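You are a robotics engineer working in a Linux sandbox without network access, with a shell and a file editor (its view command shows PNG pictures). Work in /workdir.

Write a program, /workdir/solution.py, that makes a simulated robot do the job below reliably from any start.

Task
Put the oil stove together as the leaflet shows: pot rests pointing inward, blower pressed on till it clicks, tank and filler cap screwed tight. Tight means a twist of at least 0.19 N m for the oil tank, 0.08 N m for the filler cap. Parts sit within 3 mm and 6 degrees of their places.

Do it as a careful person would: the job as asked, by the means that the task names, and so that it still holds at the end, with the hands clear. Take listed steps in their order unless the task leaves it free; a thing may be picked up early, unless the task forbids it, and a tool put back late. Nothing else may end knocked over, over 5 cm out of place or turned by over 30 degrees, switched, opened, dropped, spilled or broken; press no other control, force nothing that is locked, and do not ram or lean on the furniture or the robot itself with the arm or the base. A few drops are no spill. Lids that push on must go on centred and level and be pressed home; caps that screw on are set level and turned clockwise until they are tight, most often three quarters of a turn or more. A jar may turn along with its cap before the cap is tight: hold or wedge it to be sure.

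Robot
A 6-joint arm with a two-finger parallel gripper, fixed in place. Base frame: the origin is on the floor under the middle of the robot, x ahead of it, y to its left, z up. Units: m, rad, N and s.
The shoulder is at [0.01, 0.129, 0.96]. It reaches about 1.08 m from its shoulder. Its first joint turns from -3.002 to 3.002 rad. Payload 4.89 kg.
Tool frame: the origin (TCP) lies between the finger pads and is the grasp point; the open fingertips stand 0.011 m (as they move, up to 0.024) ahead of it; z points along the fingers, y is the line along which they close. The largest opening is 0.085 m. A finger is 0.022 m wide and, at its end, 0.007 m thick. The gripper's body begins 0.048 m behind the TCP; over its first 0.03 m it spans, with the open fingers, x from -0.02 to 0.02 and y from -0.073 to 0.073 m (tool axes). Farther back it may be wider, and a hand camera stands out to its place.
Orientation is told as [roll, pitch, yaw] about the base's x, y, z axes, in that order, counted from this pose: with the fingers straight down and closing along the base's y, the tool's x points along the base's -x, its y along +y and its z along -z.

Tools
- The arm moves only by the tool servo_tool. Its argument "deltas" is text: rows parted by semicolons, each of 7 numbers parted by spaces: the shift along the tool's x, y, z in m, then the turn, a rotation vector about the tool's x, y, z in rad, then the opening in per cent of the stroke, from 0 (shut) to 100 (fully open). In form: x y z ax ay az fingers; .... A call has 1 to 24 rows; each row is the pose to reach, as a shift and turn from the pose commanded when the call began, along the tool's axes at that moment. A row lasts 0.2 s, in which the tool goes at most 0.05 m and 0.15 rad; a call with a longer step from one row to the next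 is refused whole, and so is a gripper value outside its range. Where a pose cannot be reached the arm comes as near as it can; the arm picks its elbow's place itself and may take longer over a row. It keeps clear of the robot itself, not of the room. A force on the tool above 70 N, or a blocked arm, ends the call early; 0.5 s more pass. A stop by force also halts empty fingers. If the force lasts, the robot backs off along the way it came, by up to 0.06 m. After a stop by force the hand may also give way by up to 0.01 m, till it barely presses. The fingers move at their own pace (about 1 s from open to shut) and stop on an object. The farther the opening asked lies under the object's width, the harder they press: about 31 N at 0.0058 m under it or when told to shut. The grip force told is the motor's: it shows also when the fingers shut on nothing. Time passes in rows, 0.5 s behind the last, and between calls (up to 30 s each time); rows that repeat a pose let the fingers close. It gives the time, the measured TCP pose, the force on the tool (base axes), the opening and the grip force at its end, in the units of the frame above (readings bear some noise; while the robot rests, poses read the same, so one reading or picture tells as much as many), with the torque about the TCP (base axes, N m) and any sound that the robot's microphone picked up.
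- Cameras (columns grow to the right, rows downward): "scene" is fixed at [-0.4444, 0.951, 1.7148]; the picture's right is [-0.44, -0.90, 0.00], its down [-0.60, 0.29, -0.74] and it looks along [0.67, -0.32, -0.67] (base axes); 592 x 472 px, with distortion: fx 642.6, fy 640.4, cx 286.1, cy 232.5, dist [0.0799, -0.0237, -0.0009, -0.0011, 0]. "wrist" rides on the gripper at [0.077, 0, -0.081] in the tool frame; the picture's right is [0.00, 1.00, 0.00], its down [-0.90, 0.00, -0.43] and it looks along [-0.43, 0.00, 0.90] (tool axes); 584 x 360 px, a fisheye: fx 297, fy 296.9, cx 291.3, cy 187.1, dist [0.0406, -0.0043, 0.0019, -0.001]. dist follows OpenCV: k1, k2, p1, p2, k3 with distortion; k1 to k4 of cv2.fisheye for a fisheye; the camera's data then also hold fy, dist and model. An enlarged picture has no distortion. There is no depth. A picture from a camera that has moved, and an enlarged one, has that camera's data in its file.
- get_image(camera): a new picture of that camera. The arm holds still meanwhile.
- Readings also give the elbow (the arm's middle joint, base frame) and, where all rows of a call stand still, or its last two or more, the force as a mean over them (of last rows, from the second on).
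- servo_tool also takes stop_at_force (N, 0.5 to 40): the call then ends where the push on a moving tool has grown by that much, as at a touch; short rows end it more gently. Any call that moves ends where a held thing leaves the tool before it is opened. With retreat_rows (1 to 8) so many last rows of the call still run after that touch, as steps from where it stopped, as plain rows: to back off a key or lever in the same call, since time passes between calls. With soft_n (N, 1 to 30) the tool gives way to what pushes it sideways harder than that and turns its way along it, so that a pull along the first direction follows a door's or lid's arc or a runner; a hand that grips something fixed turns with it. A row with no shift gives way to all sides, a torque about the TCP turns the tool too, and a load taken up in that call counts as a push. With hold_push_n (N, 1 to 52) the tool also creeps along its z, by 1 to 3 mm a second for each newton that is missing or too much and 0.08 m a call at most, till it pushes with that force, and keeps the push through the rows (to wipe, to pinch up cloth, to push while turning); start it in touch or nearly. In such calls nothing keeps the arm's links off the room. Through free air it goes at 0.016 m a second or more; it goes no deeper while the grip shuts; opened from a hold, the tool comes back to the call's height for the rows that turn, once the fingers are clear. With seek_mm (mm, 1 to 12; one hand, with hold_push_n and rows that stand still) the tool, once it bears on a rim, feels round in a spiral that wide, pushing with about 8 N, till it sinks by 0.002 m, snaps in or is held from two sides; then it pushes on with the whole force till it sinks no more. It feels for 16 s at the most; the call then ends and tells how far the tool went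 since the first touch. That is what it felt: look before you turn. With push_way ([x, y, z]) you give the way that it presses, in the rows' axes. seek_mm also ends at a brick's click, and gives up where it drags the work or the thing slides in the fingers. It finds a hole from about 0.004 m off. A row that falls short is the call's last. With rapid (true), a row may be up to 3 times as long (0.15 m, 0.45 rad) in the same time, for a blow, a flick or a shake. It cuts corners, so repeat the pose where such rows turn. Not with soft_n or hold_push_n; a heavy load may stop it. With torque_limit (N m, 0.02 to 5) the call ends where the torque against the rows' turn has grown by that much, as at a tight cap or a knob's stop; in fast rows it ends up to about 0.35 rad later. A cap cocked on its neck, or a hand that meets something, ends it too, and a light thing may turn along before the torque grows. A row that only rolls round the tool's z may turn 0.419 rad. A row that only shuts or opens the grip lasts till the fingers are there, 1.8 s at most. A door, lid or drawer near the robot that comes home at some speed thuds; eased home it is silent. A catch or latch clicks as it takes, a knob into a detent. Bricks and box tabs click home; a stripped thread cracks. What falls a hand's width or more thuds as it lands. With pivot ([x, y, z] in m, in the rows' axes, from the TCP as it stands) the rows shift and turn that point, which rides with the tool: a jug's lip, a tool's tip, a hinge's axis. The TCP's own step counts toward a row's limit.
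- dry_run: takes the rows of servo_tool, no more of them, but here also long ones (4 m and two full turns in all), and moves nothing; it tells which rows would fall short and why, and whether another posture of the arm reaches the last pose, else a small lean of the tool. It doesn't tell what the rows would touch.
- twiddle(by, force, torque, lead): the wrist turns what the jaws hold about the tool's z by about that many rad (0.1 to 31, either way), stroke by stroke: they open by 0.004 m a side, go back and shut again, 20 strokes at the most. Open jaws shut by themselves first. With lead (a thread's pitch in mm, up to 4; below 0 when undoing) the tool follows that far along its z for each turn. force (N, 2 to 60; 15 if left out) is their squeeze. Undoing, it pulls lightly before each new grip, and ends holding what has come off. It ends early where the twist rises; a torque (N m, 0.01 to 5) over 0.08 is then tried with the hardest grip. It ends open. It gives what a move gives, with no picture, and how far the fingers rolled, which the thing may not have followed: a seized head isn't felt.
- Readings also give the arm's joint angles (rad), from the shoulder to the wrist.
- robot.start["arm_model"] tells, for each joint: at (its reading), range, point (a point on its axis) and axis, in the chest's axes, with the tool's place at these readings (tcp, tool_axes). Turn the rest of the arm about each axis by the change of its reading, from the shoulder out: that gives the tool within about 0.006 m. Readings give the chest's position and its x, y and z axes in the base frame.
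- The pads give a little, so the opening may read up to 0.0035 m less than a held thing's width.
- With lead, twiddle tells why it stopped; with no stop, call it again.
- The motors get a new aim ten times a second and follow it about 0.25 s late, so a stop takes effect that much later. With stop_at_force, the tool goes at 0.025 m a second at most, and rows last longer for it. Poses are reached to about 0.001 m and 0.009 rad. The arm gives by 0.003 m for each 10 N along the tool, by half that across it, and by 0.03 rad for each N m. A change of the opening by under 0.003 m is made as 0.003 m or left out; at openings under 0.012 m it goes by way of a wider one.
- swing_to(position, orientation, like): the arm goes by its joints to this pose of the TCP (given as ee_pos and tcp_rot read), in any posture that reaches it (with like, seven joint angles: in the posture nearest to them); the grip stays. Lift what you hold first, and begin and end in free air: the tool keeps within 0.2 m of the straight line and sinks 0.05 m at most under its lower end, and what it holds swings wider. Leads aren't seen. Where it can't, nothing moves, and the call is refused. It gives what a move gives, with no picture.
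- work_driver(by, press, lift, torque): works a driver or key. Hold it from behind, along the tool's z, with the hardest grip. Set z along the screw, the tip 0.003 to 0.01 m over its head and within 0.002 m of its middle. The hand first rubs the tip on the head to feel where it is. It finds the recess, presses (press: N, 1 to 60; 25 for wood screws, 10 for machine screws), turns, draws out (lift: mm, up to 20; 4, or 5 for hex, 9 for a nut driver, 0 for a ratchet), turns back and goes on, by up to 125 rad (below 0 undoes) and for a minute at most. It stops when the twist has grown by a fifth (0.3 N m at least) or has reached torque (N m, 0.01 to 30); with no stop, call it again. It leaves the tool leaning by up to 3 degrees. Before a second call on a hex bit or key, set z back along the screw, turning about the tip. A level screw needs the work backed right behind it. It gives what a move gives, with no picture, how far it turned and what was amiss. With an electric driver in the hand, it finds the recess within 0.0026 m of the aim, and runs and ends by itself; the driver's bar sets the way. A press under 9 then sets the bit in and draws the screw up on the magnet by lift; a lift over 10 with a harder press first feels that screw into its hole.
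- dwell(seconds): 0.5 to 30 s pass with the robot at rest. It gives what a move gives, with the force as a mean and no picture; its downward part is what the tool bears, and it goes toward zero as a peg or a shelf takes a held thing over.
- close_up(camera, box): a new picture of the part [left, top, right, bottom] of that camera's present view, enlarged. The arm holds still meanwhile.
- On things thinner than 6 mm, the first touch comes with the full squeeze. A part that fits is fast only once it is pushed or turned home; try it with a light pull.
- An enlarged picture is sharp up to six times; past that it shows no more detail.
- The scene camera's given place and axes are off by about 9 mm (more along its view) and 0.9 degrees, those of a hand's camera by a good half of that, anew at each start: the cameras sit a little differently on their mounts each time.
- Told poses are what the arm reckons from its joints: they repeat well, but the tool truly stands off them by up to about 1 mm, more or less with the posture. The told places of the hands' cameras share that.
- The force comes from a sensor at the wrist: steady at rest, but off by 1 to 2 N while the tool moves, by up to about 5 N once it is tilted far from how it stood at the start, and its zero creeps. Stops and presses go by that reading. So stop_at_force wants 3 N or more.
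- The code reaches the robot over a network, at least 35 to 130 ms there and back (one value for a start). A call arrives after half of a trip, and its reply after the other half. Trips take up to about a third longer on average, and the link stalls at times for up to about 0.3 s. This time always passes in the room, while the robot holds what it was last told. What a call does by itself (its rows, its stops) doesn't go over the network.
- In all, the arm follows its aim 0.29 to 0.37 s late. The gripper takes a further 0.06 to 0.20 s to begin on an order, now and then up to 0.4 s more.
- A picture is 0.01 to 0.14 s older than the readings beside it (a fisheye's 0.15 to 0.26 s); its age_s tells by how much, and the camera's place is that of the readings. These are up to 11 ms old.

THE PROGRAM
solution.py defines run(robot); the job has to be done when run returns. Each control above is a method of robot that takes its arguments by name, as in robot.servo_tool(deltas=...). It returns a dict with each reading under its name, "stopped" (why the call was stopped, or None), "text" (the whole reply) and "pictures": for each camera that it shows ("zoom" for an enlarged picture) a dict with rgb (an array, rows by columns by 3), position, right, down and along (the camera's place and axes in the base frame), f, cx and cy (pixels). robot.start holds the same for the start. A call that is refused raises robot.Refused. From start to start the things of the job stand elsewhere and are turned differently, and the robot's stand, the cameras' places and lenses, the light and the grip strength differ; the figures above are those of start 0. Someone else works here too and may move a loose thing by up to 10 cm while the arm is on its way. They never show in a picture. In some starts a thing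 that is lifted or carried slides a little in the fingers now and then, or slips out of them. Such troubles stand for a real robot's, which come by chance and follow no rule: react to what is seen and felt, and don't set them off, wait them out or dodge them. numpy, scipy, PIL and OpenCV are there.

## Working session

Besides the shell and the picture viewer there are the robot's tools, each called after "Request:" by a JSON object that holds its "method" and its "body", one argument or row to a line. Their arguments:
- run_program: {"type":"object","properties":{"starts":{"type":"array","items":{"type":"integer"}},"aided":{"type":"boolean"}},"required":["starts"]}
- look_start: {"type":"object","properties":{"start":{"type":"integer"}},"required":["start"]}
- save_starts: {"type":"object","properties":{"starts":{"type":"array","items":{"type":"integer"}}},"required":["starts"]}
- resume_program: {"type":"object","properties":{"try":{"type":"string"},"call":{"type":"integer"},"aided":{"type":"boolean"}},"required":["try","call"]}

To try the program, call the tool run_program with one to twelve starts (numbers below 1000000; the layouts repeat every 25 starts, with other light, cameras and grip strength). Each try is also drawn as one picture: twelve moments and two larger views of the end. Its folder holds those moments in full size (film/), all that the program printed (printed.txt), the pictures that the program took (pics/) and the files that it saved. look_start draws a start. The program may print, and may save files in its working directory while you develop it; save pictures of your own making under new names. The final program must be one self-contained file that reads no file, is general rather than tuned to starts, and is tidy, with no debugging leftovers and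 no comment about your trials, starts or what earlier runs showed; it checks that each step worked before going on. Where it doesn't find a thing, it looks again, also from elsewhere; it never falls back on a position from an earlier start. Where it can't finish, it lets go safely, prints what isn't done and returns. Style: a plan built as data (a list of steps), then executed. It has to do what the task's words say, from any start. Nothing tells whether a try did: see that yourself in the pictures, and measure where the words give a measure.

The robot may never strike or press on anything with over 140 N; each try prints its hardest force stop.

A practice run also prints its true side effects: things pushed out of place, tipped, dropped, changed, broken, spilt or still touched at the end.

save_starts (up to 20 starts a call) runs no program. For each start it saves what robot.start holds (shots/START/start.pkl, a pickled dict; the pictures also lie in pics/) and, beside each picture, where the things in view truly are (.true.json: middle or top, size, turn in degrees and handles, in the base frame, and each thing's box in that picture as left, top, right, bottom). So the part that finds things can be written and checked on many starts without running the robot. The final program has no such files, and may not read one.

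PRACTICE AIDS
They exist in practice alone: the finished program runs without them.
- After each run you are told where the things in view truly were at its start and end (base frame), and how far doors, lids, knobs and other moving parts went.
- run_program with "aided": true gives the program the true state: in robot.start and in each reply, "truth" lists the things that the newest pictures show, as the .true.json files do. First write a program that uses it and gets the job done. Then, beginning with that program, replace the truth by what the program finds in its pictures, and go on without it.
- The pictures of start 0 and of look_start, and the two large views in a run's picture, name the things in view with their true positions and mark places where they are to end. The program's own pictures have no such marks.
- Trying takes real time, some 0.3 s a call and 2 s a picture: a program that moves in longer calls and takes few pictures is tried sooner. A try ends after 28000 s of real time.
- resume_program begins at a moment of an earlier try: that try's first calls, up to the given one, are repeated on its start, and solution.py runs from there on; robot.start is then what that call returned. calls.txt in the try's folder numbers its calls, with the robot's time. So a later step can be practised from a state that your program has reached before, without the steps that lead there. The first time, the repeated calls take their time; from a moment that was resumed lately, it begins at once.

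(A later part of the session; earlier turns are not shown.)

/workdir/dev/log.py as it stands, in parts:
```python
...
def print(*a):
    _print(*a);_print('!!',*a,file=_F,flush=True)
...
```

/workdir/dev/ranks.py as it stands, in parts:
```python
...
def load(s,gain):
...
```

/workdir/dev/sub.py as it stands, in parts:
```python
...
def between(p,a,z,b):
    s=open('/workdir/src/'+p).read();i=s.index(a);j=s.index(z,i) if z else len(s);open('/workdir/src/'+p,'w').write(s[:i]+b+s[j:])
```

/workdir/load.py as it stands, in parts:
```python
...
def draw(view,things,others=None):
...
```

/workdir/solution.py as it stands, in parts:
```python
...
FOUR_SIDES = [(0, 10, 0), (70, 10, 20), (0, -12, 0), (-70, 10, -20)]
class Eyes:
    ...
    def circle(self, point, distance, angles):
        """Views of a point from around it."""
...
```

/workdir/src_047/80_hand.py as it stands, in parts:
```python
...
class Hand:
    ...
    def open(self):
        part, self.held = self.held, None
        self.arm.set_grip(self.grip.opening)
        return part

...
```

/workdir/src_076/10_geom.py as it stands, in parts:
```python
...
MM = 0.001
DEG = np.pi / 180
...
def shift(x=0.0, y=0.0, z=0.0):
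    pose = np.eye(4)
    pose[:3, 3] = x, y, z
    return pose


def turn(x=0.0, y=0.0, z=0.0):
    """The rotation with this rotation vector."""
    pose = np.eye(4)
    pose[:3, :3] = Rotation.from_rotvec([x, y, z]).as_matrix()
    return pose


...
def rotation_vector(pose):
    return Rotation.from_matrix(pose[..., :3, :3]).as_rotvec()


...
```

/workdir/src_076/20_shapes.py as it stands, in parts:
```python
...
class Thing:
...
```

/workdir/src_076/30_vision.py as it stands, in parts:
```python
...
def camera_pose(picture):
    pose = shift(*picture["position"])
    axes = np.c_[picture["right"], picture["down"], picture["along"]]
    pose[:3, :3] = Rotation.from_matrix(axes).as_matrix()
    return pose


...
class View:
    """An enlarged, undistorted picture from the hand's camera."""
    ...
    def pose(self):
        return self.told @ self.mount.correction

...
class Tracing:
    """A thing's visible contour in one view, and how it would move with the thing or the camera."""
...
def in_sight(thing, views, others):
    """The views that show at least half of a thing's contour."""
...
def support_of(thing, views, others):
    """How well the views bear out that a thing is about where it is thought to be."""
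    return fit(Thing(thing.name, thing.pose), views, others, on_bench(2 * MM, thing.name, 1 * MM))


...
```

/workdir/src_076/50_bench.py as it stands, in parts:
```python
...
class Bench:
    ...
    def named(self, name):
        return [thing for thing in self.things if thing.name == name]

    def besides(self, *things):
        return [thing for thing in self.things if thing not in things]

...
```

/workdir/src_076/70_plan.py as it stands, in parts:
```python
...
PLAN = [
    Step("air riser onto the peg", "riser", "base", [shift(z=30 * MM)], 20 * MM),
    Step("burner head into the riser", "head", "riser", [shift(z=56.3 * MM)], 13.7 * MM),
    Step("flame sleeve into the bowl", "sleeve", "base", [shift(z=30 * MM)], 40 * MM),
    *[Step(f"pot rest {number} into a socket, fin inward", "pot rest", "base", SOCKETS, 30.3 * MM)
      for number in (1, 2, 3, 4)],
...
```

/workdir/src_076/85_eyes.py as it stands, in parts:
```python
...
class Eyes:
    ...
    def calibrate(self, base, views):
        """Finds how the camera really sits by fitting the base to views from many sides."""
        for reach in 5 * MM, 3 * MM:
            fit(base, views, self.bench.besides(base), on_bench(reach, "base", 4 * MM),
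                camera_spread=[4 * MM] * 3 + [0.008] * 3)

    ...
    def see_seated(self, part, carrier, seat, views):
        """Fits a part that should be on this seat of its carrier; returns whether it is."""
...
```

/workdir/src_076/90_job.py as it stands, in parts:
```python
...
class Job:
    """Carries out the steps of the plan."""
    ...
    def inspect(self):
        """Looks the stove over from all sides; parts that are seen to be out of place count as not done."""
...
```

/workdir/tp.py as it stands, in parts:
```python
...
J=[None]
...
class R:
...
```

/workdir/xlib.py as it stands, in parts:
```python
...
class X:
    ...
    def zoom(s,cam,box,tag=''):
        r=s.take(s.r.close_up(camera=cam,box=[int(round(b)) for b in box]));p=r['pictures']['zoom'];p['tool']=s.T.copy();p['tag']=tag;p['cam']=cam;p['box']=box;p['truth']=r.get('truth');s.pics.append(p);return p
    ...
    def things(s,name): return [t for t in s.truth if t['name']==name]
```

Request:
{"method": "run_program", "body": {
  "starts": [23001,24022,25013,26000,27015,28007,29012,30011,31008,32019,33004,34021]
}}

```text
start 23001: the program ran to its end; ended at 1077 s after 488 calls; force stops 0; side effects: none; picture: runs/076_start23001/film.png
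truly, at the start (base frame, m): stove base middle [0.609, 0.552, 0.791], turned -48.0 degrees; air riser middle [0.415, 0.491, 0.775], turned -145.0 degrees; brass burner head middle [0.509, 0.788, 0.753], turned -41.0 degrees; flame sleeve middle [0.43, 0.975, 0.794], turned 11.0 degrees; pot rest middle [0.943, 0.545, 0.795], turned 122.0 degrees; pot rest middle [0.871, 0.435, 0.795], turned 133.0 degrees; pot rest middle [0.864, 0.328, 0.795], turned -29.0 degrees; pot rest middle [0.637, 0.275, 0.795], turned 15.0 degrees; battery blower middle [0.348, 0.779, 0.767], turned 87.0 degrees; oil tank middle [0.254, 0.672, 0.768], turned -97.0 degrees; filler cap middle [0.587, 0.325, 0.747], turned 113.0 degrees
truly, at the end (base frame, m): stove base middle [0.609, 0.552, 0.791], turned -48.0 degrees; air riser middle [0.609, 0.552, 0.807], turned -143.0 degrees; brass burner head middle [0.609, 0.552, 0.842], turned -43.0 degrees; flame sleeve middle [0.608, 0.552, 0.826], turned -38.0 degrees; pot rest middle [0.651, 0.506, 0.852], turned -48.0 degrees; pot rest middle [0.563, 0.51, 0.852], turned -138.0 degrees; pot rest middle [0.655, 0.593, 0.852], turned 42.0 degrees; pot rest middle [0.567, 0.598, 0.852], turned 132.0 degrees; battery blower middle [0.498, 0.674, 0.813], turned 151.0 degrees; oil tank middle [0.72, 0.43, 0.882], turned 0.0 degrees; filler cap middle [0.72, 0.43, 0.926], turned 98.0 degrees
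The stove is put together.

start 24022: the program ran to its end; ended at 912 s after 422 calls; force stops 0; side effects: none; picture: runs/076_start24022/film.png
truly, at the start (base frame, m): stove base middle [0.525, 0.539, 0.791], turned -45.0 degrees; air riser middle [0.597, 0.758, 0.775], turned 153.0 degrees; brass burner head middle [0.204, 0.681, 0.753], turned 146.0 degrees; flame sleeve middle [0.5, 0.945, 0.794], turned -101.0 degrees; pot rest middle [0.73, 0.588, 0.795], turned 42.0 degrees; pot rest middle [0.804, 0.217, 0.795], turned 106.0 degrees; pot rest middle [0.495, 0.339, 0.795], turned -37.0 degrees; pot rest middle [0.785, 0.537, 0.795], turned -167.0 degrees; battery blower middle [0.348, 0.725, 0.767], turned -102.0 degrees; oil tank middle [0.202, 0.812, 0.768], turned -40.0 degrees; filler cap middle [0.661, 0.326, 0.747], turned -147.0 degrees
truly, at the end (base frame, m): stove base middle [0.525, 0.539, 0.791], turned -45.0 degrees; air riser middle [0.525, 0.539, 0.807], turned 143.0 degrees; brass burner head middle [0.525, 0.539, 0.842], turned 129.0 degrees; flame sleeve middle [0.525, 0.539, 0.826], turned -122.0 degrees; pot rest middle [0.569, 0.583, 0.852], turned 45.0 degrees; pot rest middle [0.568, 0.495, 0.852], turned -45.0 degrees; pot rest middle [0.481, 0.583, 0.852], turned 135.0 degrees; pot rest middle [0.481, 0.495, 0.852], turned -135.0 degrees; battery blower middle [0.408, 0.655, 0.813], turned -165.0 degrees; oil tank middle [0.641, 0.422, 0.882], turned 5.0 degrees; filler cap middle [0.641, 0.422, 0.926], turned -142.0 degrees
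The stove is put together.

start 25013: the program ran to its end; ended at 947 s after 449 calls; force stops 0; side effects: none; picture: runs/076_start25013/film.png
truly, at the start (base frame, m): stove base middle [0.56, 0.574, 0.791], turned -45.0 degrees; air riser middle [0.295, 0.863, 0.775], turned 139.0 degrees; brass burner head middle [0.288, 0.643, 0.753], turned 100.0 degrees; flame sleeve middle [0.482, 0.927, 0.794], turned -25.0 degrees; pot rest middle [0.814, 0.5, 0.795], turned -152.0 degrees; pot rest middle [0.519, 0.379, 0.795], turned 177.0 degrees; pot rest middle [0.888, 0.3, 0.795], turned 44.0 degrees; pot rest middle [0.701, 0.382, 0.795], turned 18.0 degrees; battery blower middle [0.638, 0.754, 0.767], turned 167.0 degrees; oil tank middle [0.363, 0.745, 0.768], turned -122.0 degrees; filler cap middle [0.432, 0.451, 0.747], turned -44.0 degrees; pot rest block middle [0.763, 0.277, 0.758], turned 28.0 degrees
truly, at the end (base frame, m): stove base middle [0.56, 0.574, 0.791], turned -45.0 degrees; air riser middle [0.56, 0.574, 0.807], turned 122.0 degrees; brass burner head middle [0.56, 0.574, 0.842], turned 85.0 degrees; flame sleeve middle [0.56, 0.574, 0.826], turned -34.0 degrees; pot rest middle [0.516, 0.531, 0.852], turned -135.0 degrees; pot rest middle [0.516, 0.618, 0.852], turned 135.0 degrees; pot rest middle [0.604, 0.618, 0.852], turned 45.0 degrees; pot rest middle [0.604, 0.53, 0.852], turned -45.0 degrees; battery blower middle [0.443, 0.691, 0.813], turned -174.0 degrees; oil tank middle [0.677, 0.458, 0.882], turned -105.0 degrees; filler cap middle [0.677, 0.458, 0.926], turned -86.0 degrees
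The stove is put together.

start 26000: the program ran to its end; ended at 927 s after 440 calls; force stops 0; side effects: none; picture: runs/076_start26000/film.png
truly, at the start (base frame, m): stove base middle [0.525, 0.53, 0.791], turned -45.0 degrees; air riser middle [0.301, 0.508, 0.775], turned -93.0 degrees; brass burner head middle [0.297, 0.662, 0.753], turned -58.0 degrees; flame sleeve middle [0.474, 0.929, 0.794], turned -157.0 degrees; pot rest middle [0.78, 0.203, 0.795], turned -69.0 degrees; pot rest middle [0.65, 0.653, 0.795], turned -173.0 degrees; pot rest middle [0.584, 0.25, 0.795], turned -86.0 degrees; pot rest middle [0.742, 0.415, 0.795], turned -113.0 degrees; battery blower middle [0.396, 0.807, 0.767], turned -130.0 degrees; oil tank middle [0.253, 0.882, 0.768], turned 147.0 degrees; filler cap middle [0.503, 0.331, 0.747], turned 176.0 degrees; pot rest block middle [0.747, 0.309, 0.758], turned 45.0 degrees
truly, at the end (base frame, m): stove base middle [0.526, 0.53, 0.791], turned -45.0 degrees; air riser middle [0.526, 0.53, 0.807], turned -98.0 degrees; brass burner head middle [0.526, 0.53, 0.842], turned -73.0 degrees; flame sleeve middle [0.526, 0.53, 0.826], turned -174.0 degrees; pot rest middle [0.57, 0.487, 0.852], turned -45.0 degrees; pot rest middle [0.482, 0.486, 0.852], turned -134.0 degrees; pot rest middle [0.481, 0.574, 0.852], turned 135.0 degrees; pot rest middle [0.569, 0.575, 0.852], turned 45.0 degrees; battery blower middle [0.408, 0.646, 0.813], turned 48.0 degrees; oil tank middle [0.643, 0.414, 0.882], turned 15.0 degrees; filler cap middle [0.643, 0.414, 0.926], turned 158.0 degrees
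The stove is put together.

start 27015: the program ran to its end; ended at 946 s after 463 calls; force stops 0; side effects: none; picture: runs/076_start27015/film.png
truly, at the start (base frame, m): stove base middle [0.627, 0.55, 0.791], turned -40.0 degrees; air riser middle [0.552, 0.862, 0.775], turned 55.0 degrees; brass burner head middle [0.241, 0.774, 0.753], turned 14.0 degrees; flame sleeve middle [0.416, 0.891, 0.794], turned -56.0 degrees; pot rest middle [0.727, 0.282, 0.795], turned 76.0 degrees; pot rest middle [0.987, 0.251, 0.795], turned 98.0 degrees; pot rest middle [0.579, 0.32, 0.795], turned 12.0 degrees; pot rest middle [0.848, 0.395, 0.795], turned 157.0 degrees; battery blower middle [0.475, 0.44, 0.767], turned 145.0 degrees; oil tank middle [0.434, 0.742, 0.768], turned -132.0 degrees; filler cap middle [0.781, 0.101, 0.747], turned 115.0 degrees; pot rest block middle [0.853, 0.274, 0.758], turned 45.0 degrees
truly, at the end (base frame, m): stove base middle [0.627, 0.55, 0.791], turned -40.0 degrees; air riser middle [0.626, 0.55, 0.807], turned 34.0 degrees; brass burner head middle [0.626, 0.55, 0.842], turned -10.0 degrees; flame sleeve middle [0.626, 0.55, 0.826], turned -75.0 degrees; pot rest middle [0.667, 0.597, 0.852], turned 50.0 degrees; pot rest middle [0.579, 0.59, 0.852], turned 140.0 degrees; pot rest middle [0.674, 0.51, 0.852], turned -40.0 degrees; pot rest middle [0.586, 0.503, 0.852], turned -130.0 degrees; battery blower middle [0.501, 0.657, 0.813], turned -147.0 degrees; oil tank middle [0.752, 0.443, 0.882], turned -96.0 degrees; filler cap middle [0.752, 0.443, 0.926], turned 124.0 degrees
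The stove is put together.

start 28007: the program ran to its end; ended at 879 s after 427 calls; force stops 0; side effects: none; picture: runs/076_start28007/film.png
truly, at the start (base frame, m): stove base middle [0.391, -0.681, 0.791], turned 179.0 degrees; air riser middle [0.831, -0.496, 0.775], turned 126.0 degrees; brass burner head middle [0.74, -0.494, 0.753], turned -178.0 degrees; flame sleeve middle [0.671, -0.732, 0.794], turned -13.0 degrees; pot rest middle [0.121, -0.821, 0.795], turned 145.0 degrees; pot rest middle [0.212, -0.845, 0.795], turned 148.0 degrees; pot rest middle [0.02, -0.818, 0.795], turned -20.0 degrees; pot rest middle [0.057, -0.508, 0.795], turned 3.0 degrees; battery blower middle [0.473, -0.49, 0.767], turned -121.0 degrees; oil tank middle [0.71, -0.622, 0.768], turned 10.0 degrees; filler cap middle [0.201, -0.489, 0.747], turned -82.0 degrees; pot rest block middle [0.061, -0.638, 0.758], turned -75.0 degrees
truly, at the end (base frame, m): stove base middle [0.391, -0.68, 0.791], turned 178.0 degrees; air riser middle [0.391, -0.681, 0.807], turned 85.0 degrees; brass burner head middle [0.391, -0.681, 0.842], turned 154.0 degrees; flame sleeve middle [0.391, -0.68, 0.826], turned -23.0 degrees; pot rest middle [0.39, -0.743, 0.852], turned -92.0 degrees; pot rest middle [0.393, -0.618, 0.852], turned 88.0 degrees; pot rest middle [0.454, -0.682, 0.852], turned -2.0 degrees; pot rest middle [0.329, -0.679, 0.852], turned 178.0 degrees; battery blower middle [0.556, -0.685, 0.813], turned 103.0 degrees; oil tank middle [0.226, -0.676, 0.882], turned -88.0 degrees; filler cap middle [0.226, -0.676, 0.926], turned -101.0 degrees
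The stove is put together.

start 29012: the program ran to its end; ended at 951 s after 449 calls; force stops 0; side effects: none; picture: runs/076_start29012/film.png
truly, at the start (base frame, m): stove base middle [0.72, -0.326, 0.791], turned -133.0 degrees; air riser middle [0.826, -0.032, 0.775], turned 147.0 degrees; brass burner head middle [0.674, -0.132, 0.753], turned 175.0 degrees; flame sleeve middle [0.904, -0.109, 0.794], turned -56.0 degrees; pot rest middle [0.52, -0.753, 0.795], turned 100.0 degrees; pot rest middle [0.34, -0.572, 0.795], turned 0.0 degrees; pot rest middle [0.363, -0.396, 0.795], turned -177.0 degrees; pot rest middle [0.587, -0.566, 0.795], turned 140.0 degrees; battery blower middle [0.869, 0.085, 0.767], turned -34.0 degrees; oil tank middle [1.104, -0.246, 0.768], turned 27.0 degrees; filler cap middle [0.489, -0.306, 0.747], turned -132.0 degrees
truly, at the end (base frame, m): stove base middle [0.719, -0.327, 0.791], turned -133.0 degrees; air riser middle [0.719, -0.326, 0.807], turned 107.0 degrees; brass burner head middle [0.719, -0.326, 0.842], turned 162.0 degrees; flame sleeve middle [0.72, -0.327, 0.826], turned -79.0 degrees; pot rest middle [0.674, -0.285, 0.852], turned 137.0 degrees; pot rest middle [0.765, -0.369, 0.852], turned -43.0 degrees; pot rest middle [0.762, -0.281, 0.852], turned 48.0 degrees; pot rest middle [0.677, -0.372, 0.852], turned -133.0 degrees; battery blower middle [0.831, -0.205, 0.813], turned 102.0 degrees; oil tank middle [0.607, -0.448, 0.882], turned -97.0 degrees; filler cap middle [0.607, -0.448, 0.926], turned -156.0 degrees
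The stove is put together.

start 30011: the program ran to its end; ended at 1049 s after 489 calls; force stops 0; side effects: none; picture: runs/076_start30011/film.png
truly, at the start (base frame, m): stove base middle [0.681, 0.567, 0.791], turned -44.0 degrees; air riser middle [0.437, 0.742, 0.775], turned -95.0 degrees; brass burner head middle [0.353, 0.744, 0.753], turned -122.0 degrees; flame sleeve middle [0.499, 0.81, 0.794], turned 123.0 degrees; pot rest middle [0.849, 0.17, 0.795], turned 97.0 degrees; pot rest middle [0.663, 0.331, 0.795], turned 6.0 degrees; pot rest middle [0.705, 0.273, 0.795], turned 56.0 degrees; pot rest middle [0.959, 0.562, 0.795], turned 65.0 degrees; battery blower middle [0.503, 0.501, 0.767], turned 142.0 degrees; oil tank middle [0.343, 0.628, 0.768], turned -144.0 degrees; filler cap middle [0.908, 0.259, 0.747], turned -95.0 degrees
truly, at the end (base frame, m): stove base middle [0.681, 0.567, 0.791], turned -44.0 degrees; air riser middle [0.681, 0.567, 0.807], turned -114.0 degrees; brass burner head middle [0.681, 0.567, 0.842], turned -142.0 degrees; flame sleeve middle [0.681, 0.567, 0.826], turned 94.0 degrees; pot rest middle [0.638, 0.523, 0.852], turned -134.0 degrees; pot rest middle [0.636, 0.61, 0.852], turned 136.0 degrees; pot rest middle [0.726, 0.524, 0.852], turned -44.0 degrees; pot rest middle [0.724, 0.613, 0.852], turned 46.0 degrees; battery blower middle [0.562, 0.682, 0.813], turned -149.0 degrees; oil tank middle [0.8, 0.453, 0.882], turned 5.0 degrees; filler cap middle [0.8, 0.453, 0.926], turned -95.0 degrees
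flame sleeve into the bowl: the sleeve is not as it was
The stove is put together.

start 31008: the program ran to its end; ended at 1358 s after 831 calls; force stops 0; side effects: none; picture: runs/076_start31008/film.png
truly, at the start (base frame, m): stove base middle [0.542, 0.604, 0.791], turned -122.0 degrees; air riser middle [0.17, 0.876, 0.775], turned -62.0 degrees; brass burner head middle [0.238, 0.657, 0.753], turned 123.0 degrees; flame sleeve middle [0.435, 0.818, 0.794], turned -57.0 degrees; pot rest middle [0.655, 0.251, 0.795], turned 14.0 degrees; pot rest middle [0.739, 0.46, 0.795], turned -138.0 degrees; pot rest middle [0.618, 0.374, 0.795], turned -53.0 degrees; pot rest middle [0.866, 0.231, 0.795], turned 11.0 degrees; battery blower middle [0.284, 0.75, 0.767], turned -20.0 degrees; oil tank middle [0.358, 0.958, 0.768], turned -167.0 degrees; filler cap middle [0.853, 0.504, 0.747], turned 61.0 degrees; pot rest block middle [0.783, 0.344, 0.758], turned 45.0 degrees
truly, at the end (base frame, m): stove base middle [0.542, 0.604, 0.791], turned -122.0 degrees; air riser middle [0.542, 0.604, 0.807], turned -101.0 degrees; brass burner head middle [0.542, 0.604, 0.842], turned 109.0 degrees; flame sleeve middle [0.541, 0.603, 0.826], turned -83.0 degrees; pot rest middle [0.489, 0.637, 0.852], turned 148.0 degrees; pot rest middle [0.51, 0.551, 0.852], turned -122.0 degrees; pot rest middle [0.595, 0.572, 0.852], turned -32.0 degrees; pot rest middle [0.575, 0.657, 0.852], turned 58.0 degrees; battery blower middle [0.628, 0.744, 0.813], turned -150.0 degrees; oil tank middle [0.455, 0.463, 0.882], turned 14.0 degrees; filler cap middle [0.455, 0.463, 0.926], turned 42.0 degrees
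The stove is put together.

start 32019: the program ran to its end; ended at 987 s after 504 calls; force stops 0; side effects: none; picture: runs/076_start32019/film.png
truly, at the start (base frame, m): stove base middle [0.627, 0.452, 0.791], turned 45.0 degrees; air riser middle [0.351, 0.602, 0.775], turned 41.0 degrees; brass burner head middle [0.41, 0.477, 0.753], turned 107.0 degrees; flame sleeve middle [0.397, 0.726, 0.794], turned -19.0 degrees; pot rest middle [0.845, 0.376, 0.795], turned -88.0 degrees; pot rest middle [0.839, 0.071, 0.795], turned 160.0 degrees; pot rest middle [0.632, 0.215, 0.795], turned 176.0 degrees; pot rest middle [1.008, 0.299, 0.795], turned -12.0 degrees; battery blower middle [0.182, 0.609, 0.767], turned -21.0 degrees; oil tank middle [0.466, 0.557, 0.768], turned -40.0 degrees; filler cap middle [0.733, 0.287, 0.747], turned -92.0 degrees
truly, at the end (base frame, m): stove base middle [0.627, 0.452, 0.791], turned 45.0 degrees; air riser middle [0.628, 0.452, 0.807], turned 22.0 degrees; brass burner head middle [0.628, 0.452, 0.842], turned 111.0 degrees; flame sleeve middle [0.627, 0.451, 0.826], turned -51.0 degrees; pot rest middle [0.584, 0.408, 0.852], turned -135.0 degrees; pot rest middle [0.583, 0.495, 0.852], turned 135.0 degrees; pot rest middle [0.671, 0.408, 0.852], turned -45.0 degrees; pot rest middle [0.672, 0.496, 0.852], turned 45.0 degrees; battery blower middle [0.511, 0.335, 0.813], turned -150.0 degrees; oil tank middle [0.744, 0.569, 0.882], turned 50.0 degrees; filler cap middle [0.744, 0.569, 0.926], turned -179.0 degrees
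flame sleeve into the bowl: the sleeve is not as it was
oil tank screwed onto the valve: the tank slipped out of the fingers
The stove is put together.

start 33004: the program ran to its end; ended at 1287 s after 641 calls; force stops 0; side effects: none; picture: runs/076_start33004/film.png
truly, at the start (base frame, m): stove base middle [0.581, 0.468, 0.791], turned -44.0 degrees; air riser middle [0.377, 0.891, 0.775], turned -38.0 degrees; brass burner head middle [0.34, 0.652, 0.753], turned -131.0 degrees; flame sleeve middle [0.169, 0.707, 0.794], turned 67.0 degrees; pot rest middle [0.771, 0.339, 0.795], turned 53.0 degrees; pot rest middle [0.711, 0.61, 0.795], turned -53.0 degrees; pot rest middle [0.935, 0.39, 0.795], turned -112.0 degrees; pot rest middle [0.555, 0.248, 0.795], turned 56.0 degrees; battery blower middle [0.407, 0.758, 0.767], turned 128.0 degrees; oil tank middle [0.297, 0.508, 0.768], turned -58.0 degrees; filler cap middle [0.854, 0.191, 0.747], turned 35.0 degrees
truly, at the end (base frame, m): stove base middle [0.581, 0.468, 0.791], turned -44.0 degrees; air riser middle [0.581, 0.468, 0.807], turned -64.0 degrees; brass burner head middle [0.581, 0.468, 0.842], turned -157.0 degrees; flame sleeve middle [0.581, 0.468, 0.826], turned 22.0 degrees; pot rest middle [0.624, 0.513, 0.852], turned 46.0 degrees; pot rest middle [0.536, 0.511, 0.852], turned 136.0 degrees; pot rest middle [0.538, 0.423, 0.852], turned -134.0 degrees; pot rest middle [0.625, 0.425, 0.852], turned -44.0 degrees; battery blower middle [0.462, 0.582, 0.813], turned -135.0 degrees; oil tank middle [0.699, 0.353, 0.882], turned -105.0 degrees; filler cap middle [0.699, 0.353, 0.926], turned 19.0 degrees
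pot rest 2 into a socket, fin inward: the pot rest slipped out of the fingers
pot rest 4 into a socket, fin inward: the pot rest is not as it was
oil tank screwed onto the valve: the tank slipped out of the fingers
oil tank screwed onto the valve: the tank seems to stand high, and is tightened once more
The stove is put together.

start 34021: the program ran to its end; ended at 1550 s after 749 calls; force stops 0; side effects: none; picture: runs/076_start34021/film.png
truly, at the start (base frame, m): stove base middle [0.597, 0.547, 0.791], turned -43.0 degrees; air riser middle [0.303, 0.619, 0.775], turned 10.0 degrees; brass burner head middle [0.557, 0.83, 0.753], turned 57.0 degrees; flame sleeve middle [0.392, 0.78, 0.794], turned -126.0 degrees; pot rest middle [0.673, 0.224, 0.795], turned -24.0 degrees; pot rest middle [0.912, 0.25, 0.795], turned -142.0 degrees; pot rest middle [0.783, 0.139, 0.795], turned 57.0 degrees; pot rest middle [0.754, 0.638, 0.795], turned 16.0 degrees; battery blower middle [0.415, 0.442, 0.767], turned 43.0 degrees; oil tank middle [0.197, 0.766, 0.768], turned -101.0 degrees; filler cap middle [0.578, 0.336, 0.747], turned -64.0 degrees
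truly, at the end (base frame, m): stove base middle [0.596, 0.547, 0.791], turned -43.0 degrees; brass burner head middle [0.597, 0.548, 0.842], turned 45.0 degrees; flame sleeve middle [0.597, 0.547, 0.826], turned -147.0 degrees; pot rest middle [0.551, 0.589, 0.852], turned 137.0 degrees; pot rest middle [0.554, 0.502, 0.852], turned -133.0 degrees; pot rest middle [0.642, 0.505, 0.852], turned -43.0 degrees; pot rest middle [0.639, 0.593, 0.852], turned 47.0 degrees; battery blower middle [0.475, 0.659, 0.813], turned -117.0 degrees; oil tank middle [0.718, 0.435, 0.882], turned 121.0 degrees; filler cap middle [0.718, 0.435, 0.926], turned -78.0 degrees
pot rest 1 into a socket, fin inward: the pot rest is not as it was
last look: the head does not sit right
burner head into the riser: the arm cannot get at the head
burner head into the riser: the arm cannot get at the head
burner head into the riser: the arm cannot get at the head
burner head into the riser: the arm cannot get at the head
burner head into the riser: the arm cannot get at the head
burner head into the riser: the arm cannot get at the head
burner head into the riser: the arm cannot get at the head
burner head into the riser: the arm cannot get at the head
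burner head into the riser: the arm cannot get at the head
burner head into the riser: the arm cannot get at the head
burner head into the riser: the arm cannot get at the head
burner head into the riser: the arm cannot get at the head
Not done: burner head into the riser
```

```bash
cd /workdir; R=runs/076_start34021; cat /tmp/cams.py | head -30; grep -n close_up $R/calls.txt | tail -75 | awk '{printf "%s@%s ",$1,$2}'; echo; ls $R/pics | grep png | tail -75 | tr '\n' ' '
```

```text
import json,glob,sys
d=sys.argv[1];a,b=float(sys.argv[2]),float(sys.argv[3])
fs=sorted(glob.glob(d+'/pics/*_zoom.json'))
cl=[l.split()[:2] for l in open(d+'/calls.txt') if 'close_up' in l]
for f,c in list(zip(fs,cl)):
    if a<=float(c[1])<=b:
        j=json.load(open(f)); print(f[-13:-10],*c,*['%.3f'%x for x in j['position']],'|',*['%.2f'%x for x in j['along']])
349:349@723.6 353:353@728.1 362:362@745.2 367:367@757.2 373:373@766.9 378:378@783.6 382:382@788.4 391:391@805.4 395:395@817.3 401:401@826.6 405:405@837.7 409:409@842.2 424:424@868.3 429:429@881.0 435:435@890.5 440:440@904.1 447:447@916.1 451:451@928.2 457:457@937.8 461:461@950.1 465:465@954.6 516:516@1074.8 521:521@1091.6 527:527@1099.9 532:532@1115.5 536:536@1120.3 569:569@1190.1 572:572@1196.7 575:575@1200.9 578:578@1205.6 581:581@1210.1 587:587@1229.2 590:590@1233.5 593:593@1238.2 596:596@1242.6 602:602@1258.4 605:605@1262.6 608:608@1267.3 611:611@1271.7 617:617@1287.2 620:620@1291.4 623:623@1296.1 626:626@1300.5 632:632@1316.8 635:635@1321.0 638:638@1325.7 641:641@1330.1 647:647@1346.0 650:650@1350.2 653:653@1354.9 656:656@1359.3 662:662@1375.3 665:665@1379.6 668:668@1384.2 671:671@1388.7 677:677@1405.1 680:680@1409.3 683:683@1414.0 686:686@1418.5 692:692@1434.6 695:695@1438.8 698:698@1443.5 701:701@1447.9 707:707@1464.1 710:710@1468.6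 713:713@1473.2 716:716@1477.9 722:722@1494.3 725:725@1498.6 728:728@1503.3 731:731@1507.9 737:737@1524.7 740:740@1528.9 743:743@1533.6 746:746@1538.3 
387_zoom.png 392_zoom.png 401_zoom.png 406_zoom.png 413_zoom.png 418_zoom.png 422_zoom.png 431_zoom.png 436_zoom.png 442_zoom.png 446_zoom.png 450_zoom.png 466_zoom.png 471_zoom.png 477_zoom.png 483_zoom.png 490_zoom.png 494_zoom.png 500_zoom.png 505_zoom.png 509_zoom.png 562_zoom.png 567_zoom.png 573_zoom.png 579_zoom.png 583_zoom.png 617_zoom.png 620_zoom.png 623_zoom.png 626_zoom.png 629_zoom.png 635_zoom.png 638_zoom.png 642_zoom.png 645_zoom.png 651_zoom.png 654_zoom.png 657_zoom.png 660_zoom.png 666_zoom.png 669_zoom.png 672_zoom.png 675_zoom.png 682_zoom.png 685_zoom.png 688_zoom.png 691_zoom.png 697_zoom.png 700_zoom.png 703_zoom.png 706_zoom.png 712_zoom.png 716_zoom.png 719_zoom.png 722_zoom.png 728_zoom.png 731_zoom.png 734_zoom.png 737_zoom.png 743_zoom.png 746_zoom.png 749_zoom.png 752_zoom.png 759_zoom.png 762_zoom.png 765_zoom.png 768_zoom.png 774_zoom.png 777_zoom.png 780_zoom.png 783_zoom.png 789_zoom.png 792_zoom.png 796_zoom.png 799_zoom.png 
```

View /workdir/runs/076_start34021/film.png

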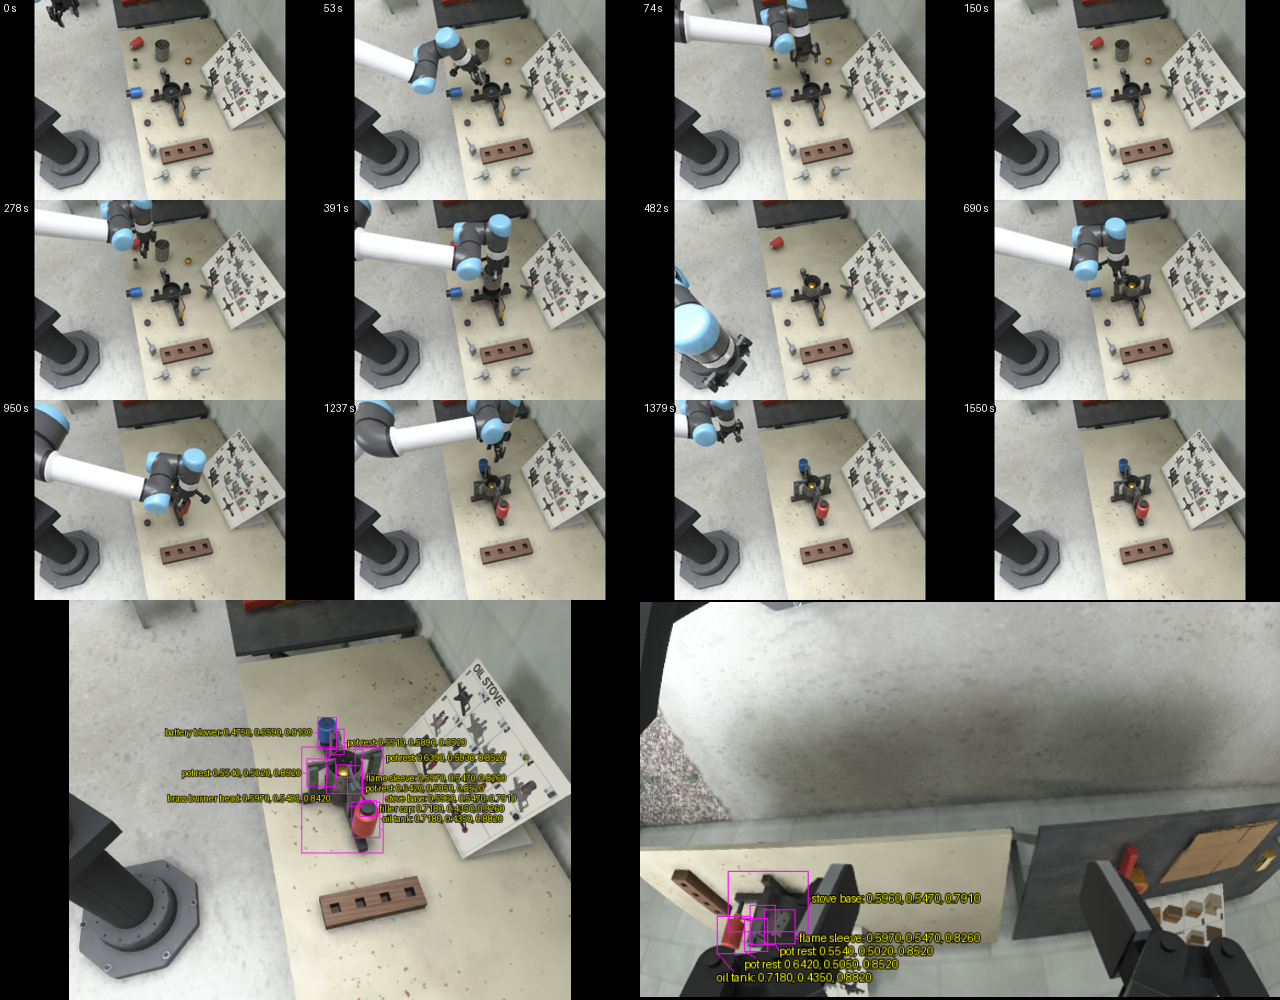

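```bash
cd /workdir; cat > tz.py <<'E'
exec(open('/workdir/tp.py').read().split("if __name__")[0])
D='runs/076_start34021'
S=pickle.load(open('shots/21/start.pkl','rb'))
r=R();r.start=S;j=Job(r);j.txt=[];J[0]=j
cam=inv(j.arm.pose)@camera_pose(json.load(open(D+'/pics/000_wrist.json')))
def view(f,op=.085):
    d=json.load(open(f[:-4]+'.json'));d['rgb']=cv2.imread(f)[...,::-1].copy()
    return View(d,j.eyes.mount,camera_pose(d)@inv(cam),op)
def log(*a,view=None):
    print(*[('<%s %s>'%(np.round(x[:3,3]/MM,1),np.round(rotation_vector(x)/DEG,1)) if getattr(x,'shape',0)==(4,4) else np.round(x,2) if isinstance(x,np.ndarray) else x) for x in a])
fs=sorted(glob.glob(D+'/pics/*_zoom.png'))
base=Thing('base',shift(.597,.547,.742)@turn(z=-43*DEG));j.bench.things=[base]
vs=[view(f) for f in fs[:15]]
j.eyes.calibrate(base,vs);j.eyes.calibrate(base,vs);log(base.pose,j.eyes.mount.correction,support_of(base,vs,[]))
for st in PLAN:
    carrier=j.bench.named(st.onto)[0];seat=st.seats[len(j.bench.named(st.part))]
    j.bench.things.append(Thing(st.part,carrier.pose@seat,st,seat))
views=[view(D+'/pics/%d_zoom.png'%n,.05) for n in (620,623,626,629)]
ims=[draw(v,j.bench.named('head')+j.bench.named('riser'),j.bench.things) for v in views]
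for part in [t for t in j.bench.things if t.step]:
    showing=in_sight(part,views,j.bench.besides(part));carrier=j.bench.named(part.step.onto)[0]
    print(part.name,len(showing),[len(Tracing(part,v,j.bench.besides(part),500).points) for v in views],showing and j.eyes.see_seated(part,carrier,part.seat,showing))
cv2.imwrite('v/last.png',np.vstack([np.hstack(ims[:2]),np.hstack(ims[2:])]))
E
time python tz.py; grep -n -A8 "^def in_sight" src/30_vision.py
```

```text
<[596.2 547.7 741.6] [ -0.    0.1 -42.7]> <[-4.6  0.5  1.4] [-0.5  0.1  0.4]> 0.7533915638923645
riser 0 [105, 4, 0, 3] []
carrier [0.09 0.44 0.13] 2 <[4.8 2.5 0.3] [-0.  -0.   2.2]>
seated head [0.72 0.77] <[-0.6  1.2 -1. ] [-0.5 -0.8 -0.1]>
head 4 [468, 329, 458, 322] True
carrier [0.78 0.76 0.76] 192 <[0.1 0.1 0.1] [-0. -0. -0.]>
seated sleeve [0.76 0.76] <[ 0.2 -0.5  0.1] [-0.1 -0.1  0.1]>
sleeve 4 [544, 438, 582, 438] True
carrier [0.78 0.78 0.78] 192 <[-0. -0.  0.] [-0. -0. -0.]>
seated pot rest [0.79 0.79] <[0.3 0.4 0.5] [0.3 0.1 0. ]>
pot rest 4 [444, 394, 463, 454] True
carrier [0.77 0.75 0.77] 226 <[ 0. -0.  0.] [-0. -0. -0.]>
seated pot rest [0.86 0.86] <[ 0.5  0.8 -0.1] [ 0.2 -0.2 -0.1]>
pot rest 4 [384, 414, 465, 414] True
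carrier [0.77 0.77 0.77] 192 <[ 0. -0. -0.] [-0. -0. -0.]>
seated pot rest [0.8 0.8] <[ 0.5 -0.2  0.1] [-0.1 -0.2 -0.1]>
pot rest 4 [444, 454, 462, 394] True
carrier [0.77 0.77 0.77] 191 <[-0. -0. -0.] [-0. -0. -0.]>
seated pot rest [0.77 0.77] <[ 0.1 -0.3  0.4] [-0.   0.1  0.2]>
pot rest 4 [345, 425, 480, 425] True
carrier [0.77 0.75 0.76] 191 <[ 0. -0. -0.] [-0. -0. -0.]>
seated blower [0.78 0.77] <[-0.1  0.2  0. ] [ 0.3 -0.  -0. ]>
blower 4 [531, 375, 532, 380] True
carrier [0.75 0.74 0.74] 224 <[-0.1  0.1  0.1] [ 0. -0.  0.]>
seated tank [0.84 0.85] <[ 0.5 -0.2 -0.1] [ 0.3 -0.2 -0.3]>
tank 3 [292, 234, 292, 231] True
carrier [0.87 0.88 0.88] 224 <[-0.1  0.   0. ] [ 0.  0. -0.]>
seated cap [0.76 0.74] <[ 0.   0.2 -0.1] [ 0.   0.1 -0.1]>
cap 4 [397, 396, 313, 389] True
349:def in_sight(thing, views, others):
350-    """The views that show at least half of a thing's contour."""
351-    def share(view):
352-        chosen = thing.shape.contours(apply(inv(thing.pose), view.pose[:3, 3]))
353-        points = apply(thing.pose, thing.shape.edge_points[chosen[::len(chosen) // 100 + 1]])
354-        return view.shows(points, [thing, *others]).sum() / max(np.sum(~thing.shape.hides(
355-            apply(inv(thing.pose), view.pose[:3, 3]), apply(inv(thing.pose), points))), 1)
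356-
357-    return [view for view in best_views(thing, views) if share(view) > 0.5]
real	0m7.101s
user	0m10.993s
sys	0m0.509s
```

View /workdir/v/last.png

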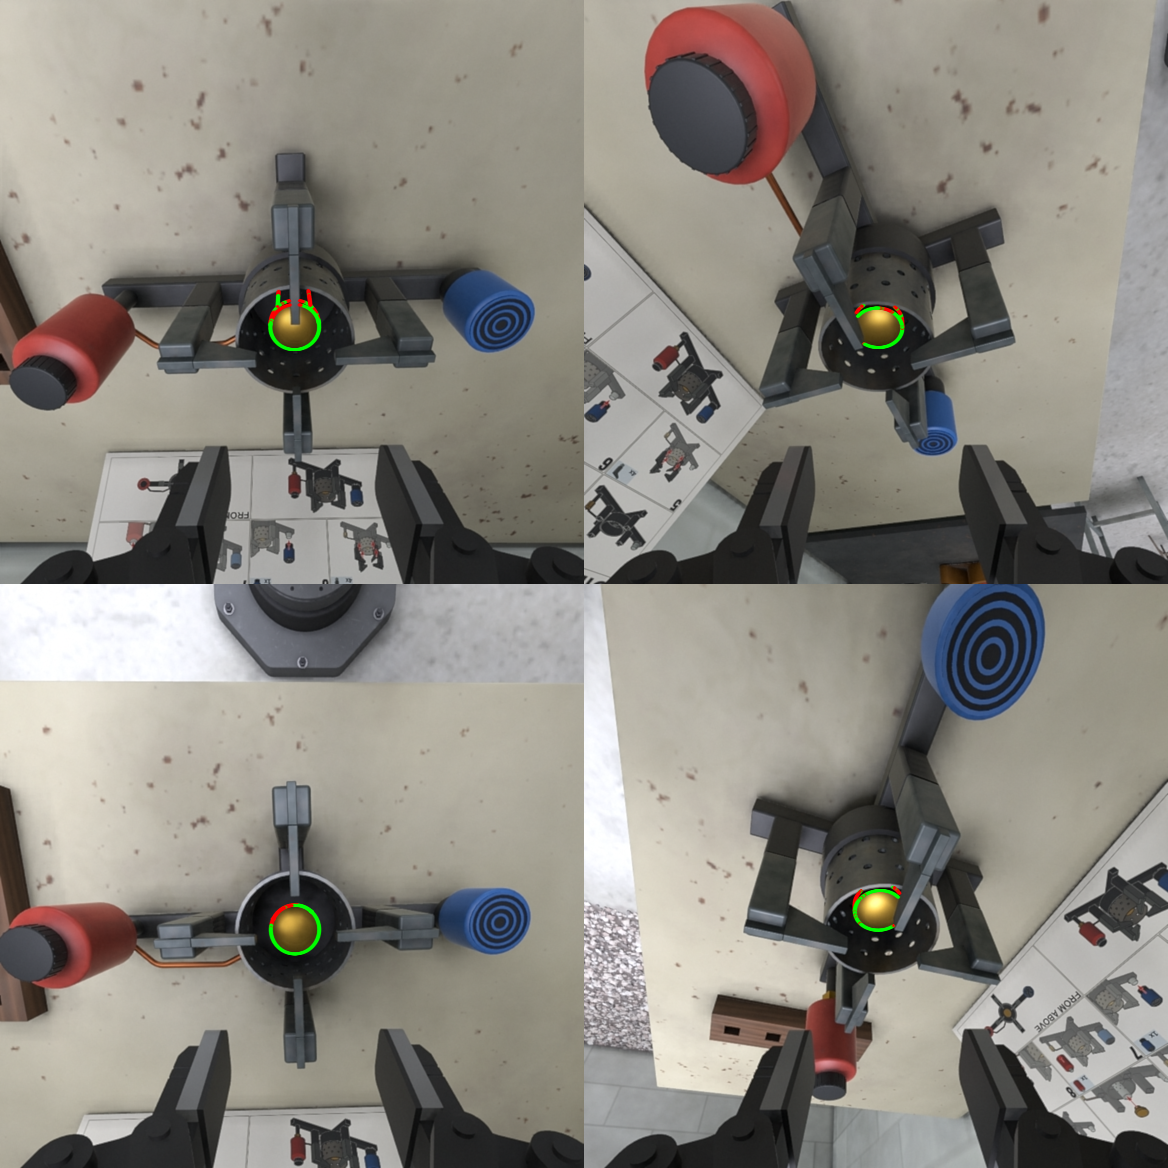

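```bash
cd /workdir; cat > patch.py <<'E'
from sub import *
between('90_job.py','            views = self.eyes.circle(self.bench.named("base")[0].centre','                    print(f"last look','''            base = self.bench.named("base")[0]
            views = self.eyes.circle(base.centre + [0, 0, 0.05], 0.22, FOUR_SIDES)
            for part in [thing for thing in self.bench.things if thing.step]:
                showing = in_sight(part, views, self.bench.besides(part))
                seat = inv(base.pose) @ self.bench.named(part.step.onto)[0].pose @ part.seat
                if showing and not self.eyes.see_seated(part, base, seat, showing):
''')
E
PYTHONPATH=dev:$PYTHONPATH python patch.py; cat >> tz.py <<'E'
print('---- inspect')
j.eyes.circle=lambda *a:views
print(j.inspect())
E
python tz.py | sed -n '/---- inspect/,$p' | grep -v carrier; python dev/final.py; diff final_076.py solution.py; R=runs/076_start31008; awk '{k=$4; if(k=="close_up"){print last, n, $1, $2; n=0} else n++}' $R/calls.txt | awk '$1>14 || $2>14' ; python - <<'E'
import cv2,glob
print(len(glob.glob('/workdir/runs/076_start31008/pics/*zoom.png')))
E
```

```text
---- inspect
== inspect 
seated head [0.73 0.79] <[-0.6  1.  -1. ] [-0.5 -0.8 -0.1]>
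seated sleeve [0.76 0.74] <[ 0.3 -0.6  0.2] [-0.1 -0.   0.1]>
seated pot rest [0.79 0.79] <[0.4 0.4 0.6] [0.3 0.1 0. ]>
seated pot rest [0.86 0.87] <[0.4 0.7 0. ] [ 0.3 -0.2 -0.1]>
seated pot rest [0.8 0.8] <[ 0.5 -0.2  0.1] [-0.1 -0.2 -0.1]>
seated pot rest [0.77 0.77] <[ 0.2 -0.3  0.6] [-0.1  0.1  0.2]>
seated blower [0.78 0.78] <[0.1 0.1 0.3] [ 0.3 -0.  -0. ]>
seated tank [0.85 0.85] <[ 0.4 -0.2  0.1] [ 0.3 -0.2 -0.3]>
seated cap [0.76 0.74] <[-0.   0.3 -0.2] [ 0.   0.1 -0.1]>
True
check 521     """Redness, blueness and brightness of each pixel, on a log scale."""
never used {'__init__', 'run'}
undefined set()
2090 lines
2059c2059,2060
<             views = self.eyes.circle(self.bench.named("base")[0].centre + [0, 0, 0.05], 0.22, FOUR_SIDES)
---
>             base = self.bench.named("base")[0]
>             views = self.eyes.circle(base.centre + [0, 0, 0.05], 0.22, FOUR_SIDES)
2062,2063c2063,2064
<                 carrier = self.bench.named(part.step.onto)[0]
<                 if showing and not self.eyes.see_seated(part, carrier, part.seat, showing):
---
>                 seat = inv(base.pose) @ self.bench.named(part.step.onto)[0].pose @ part.seat
>                 if showing and not self.eyes.see_seated(part, base, seat, showing):
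 2 15 18.2
 2 18 21.7
 2 21 25.2
 2 24 28.7
 2 27 32.1
 2 30 51.2
 2 33 56.3
 2 36 60.5
 2 39 67.1
 2 42 72.2
 2 45 76.5
 4 50 120.0
 5 56 129.2
 3 60 140.1
 3 64 145.4
 7 72 159.9
 4 77 172.4
 5 83 181.0
 2 86 188.1
 3 90 193.4
 7 98 206.6
 3 102 216.8
 5 108 225.5
 3 112 234.3
 3 116 240.8
 5 122 248.2
 3 126 253.3
 2 129 256.8
 8 138 274.3
 4 143 289.1
 5 149 298.8
 3 153 311.0
 3 157 315.8
 8 166 332.7
 4 171 346.6
 5 177 356.1
 3 181 364.5
 3 185 369.6
 7 193 385.2
 4 198 398.6
 5 204 408.1
 2 207 414.7
 3 211 419.6
 7 219 435.1
 4 224 447.8
 5 230 457.5
 4 235 473.1
 3 239 478.3
 8 248 495.4
 4 253 513.2
 5 259 522.9
 3 263 536.0
 6 270 548.5
 3 274 561.6
 5 280 571.0
 2 283 578.5
 3 287 583.6
 17 305 613.8
 4 310 628.5
 5 316 638.0
 4 321 657.0
 3 325 661.9
 385 711 1155.9
 3 715 1169.0
 5 721 1177.4
 4 726 1192.6
 3 730 1197.3
 85 816 1329.8
 2 819 1336.3
 2 822 1340.7
 2 825 1345.6
 2 828 1350.3
76
```

View /workdir/runs/076_start31008/film.png

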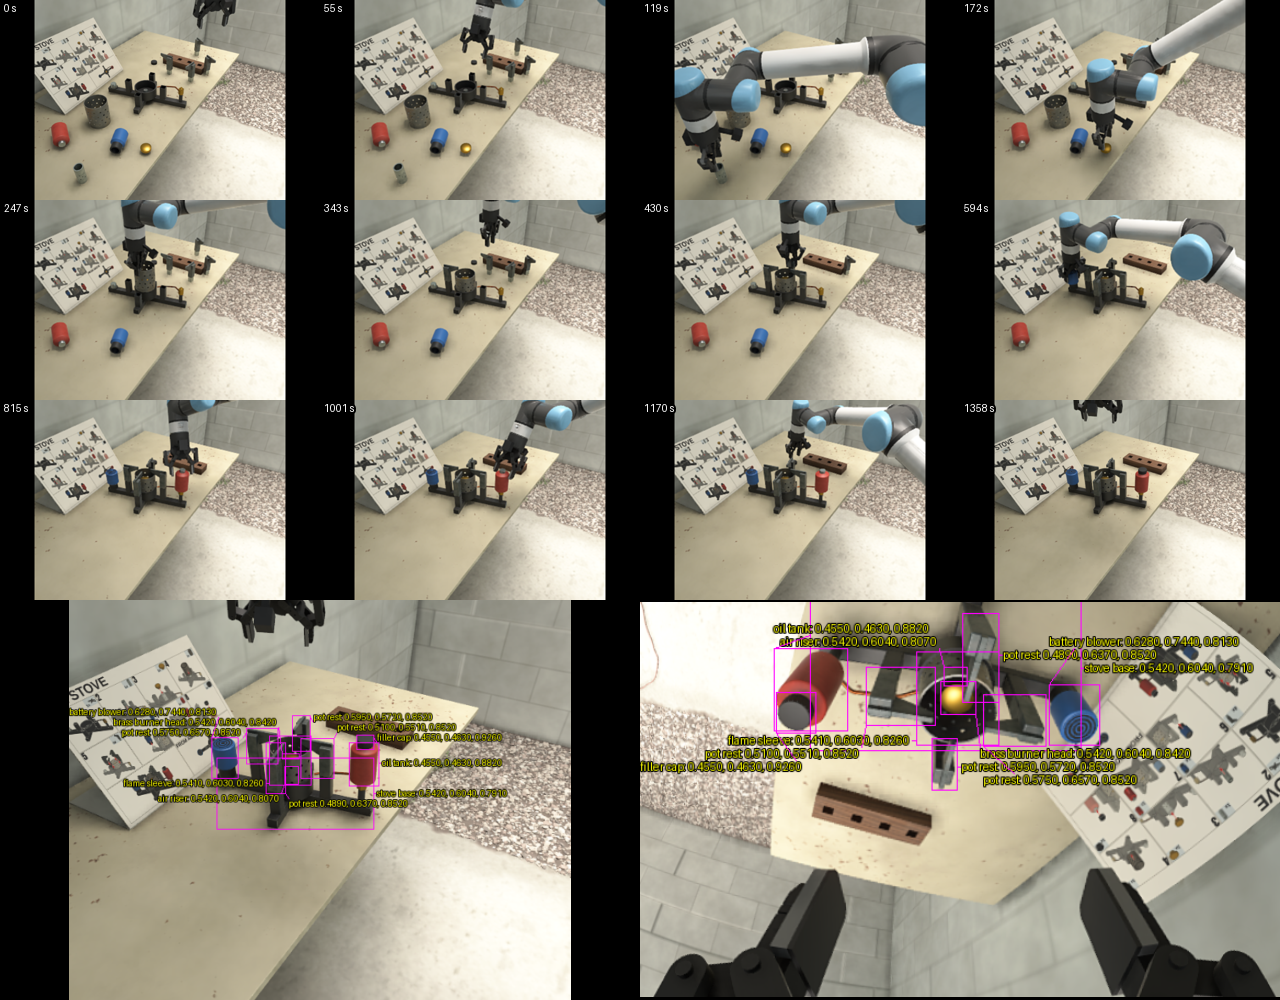

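```bash
cd /workdir; cp solution.py final_077.py; rm -rf src_077; cp -r src src_077
```

```text
(no output)
```

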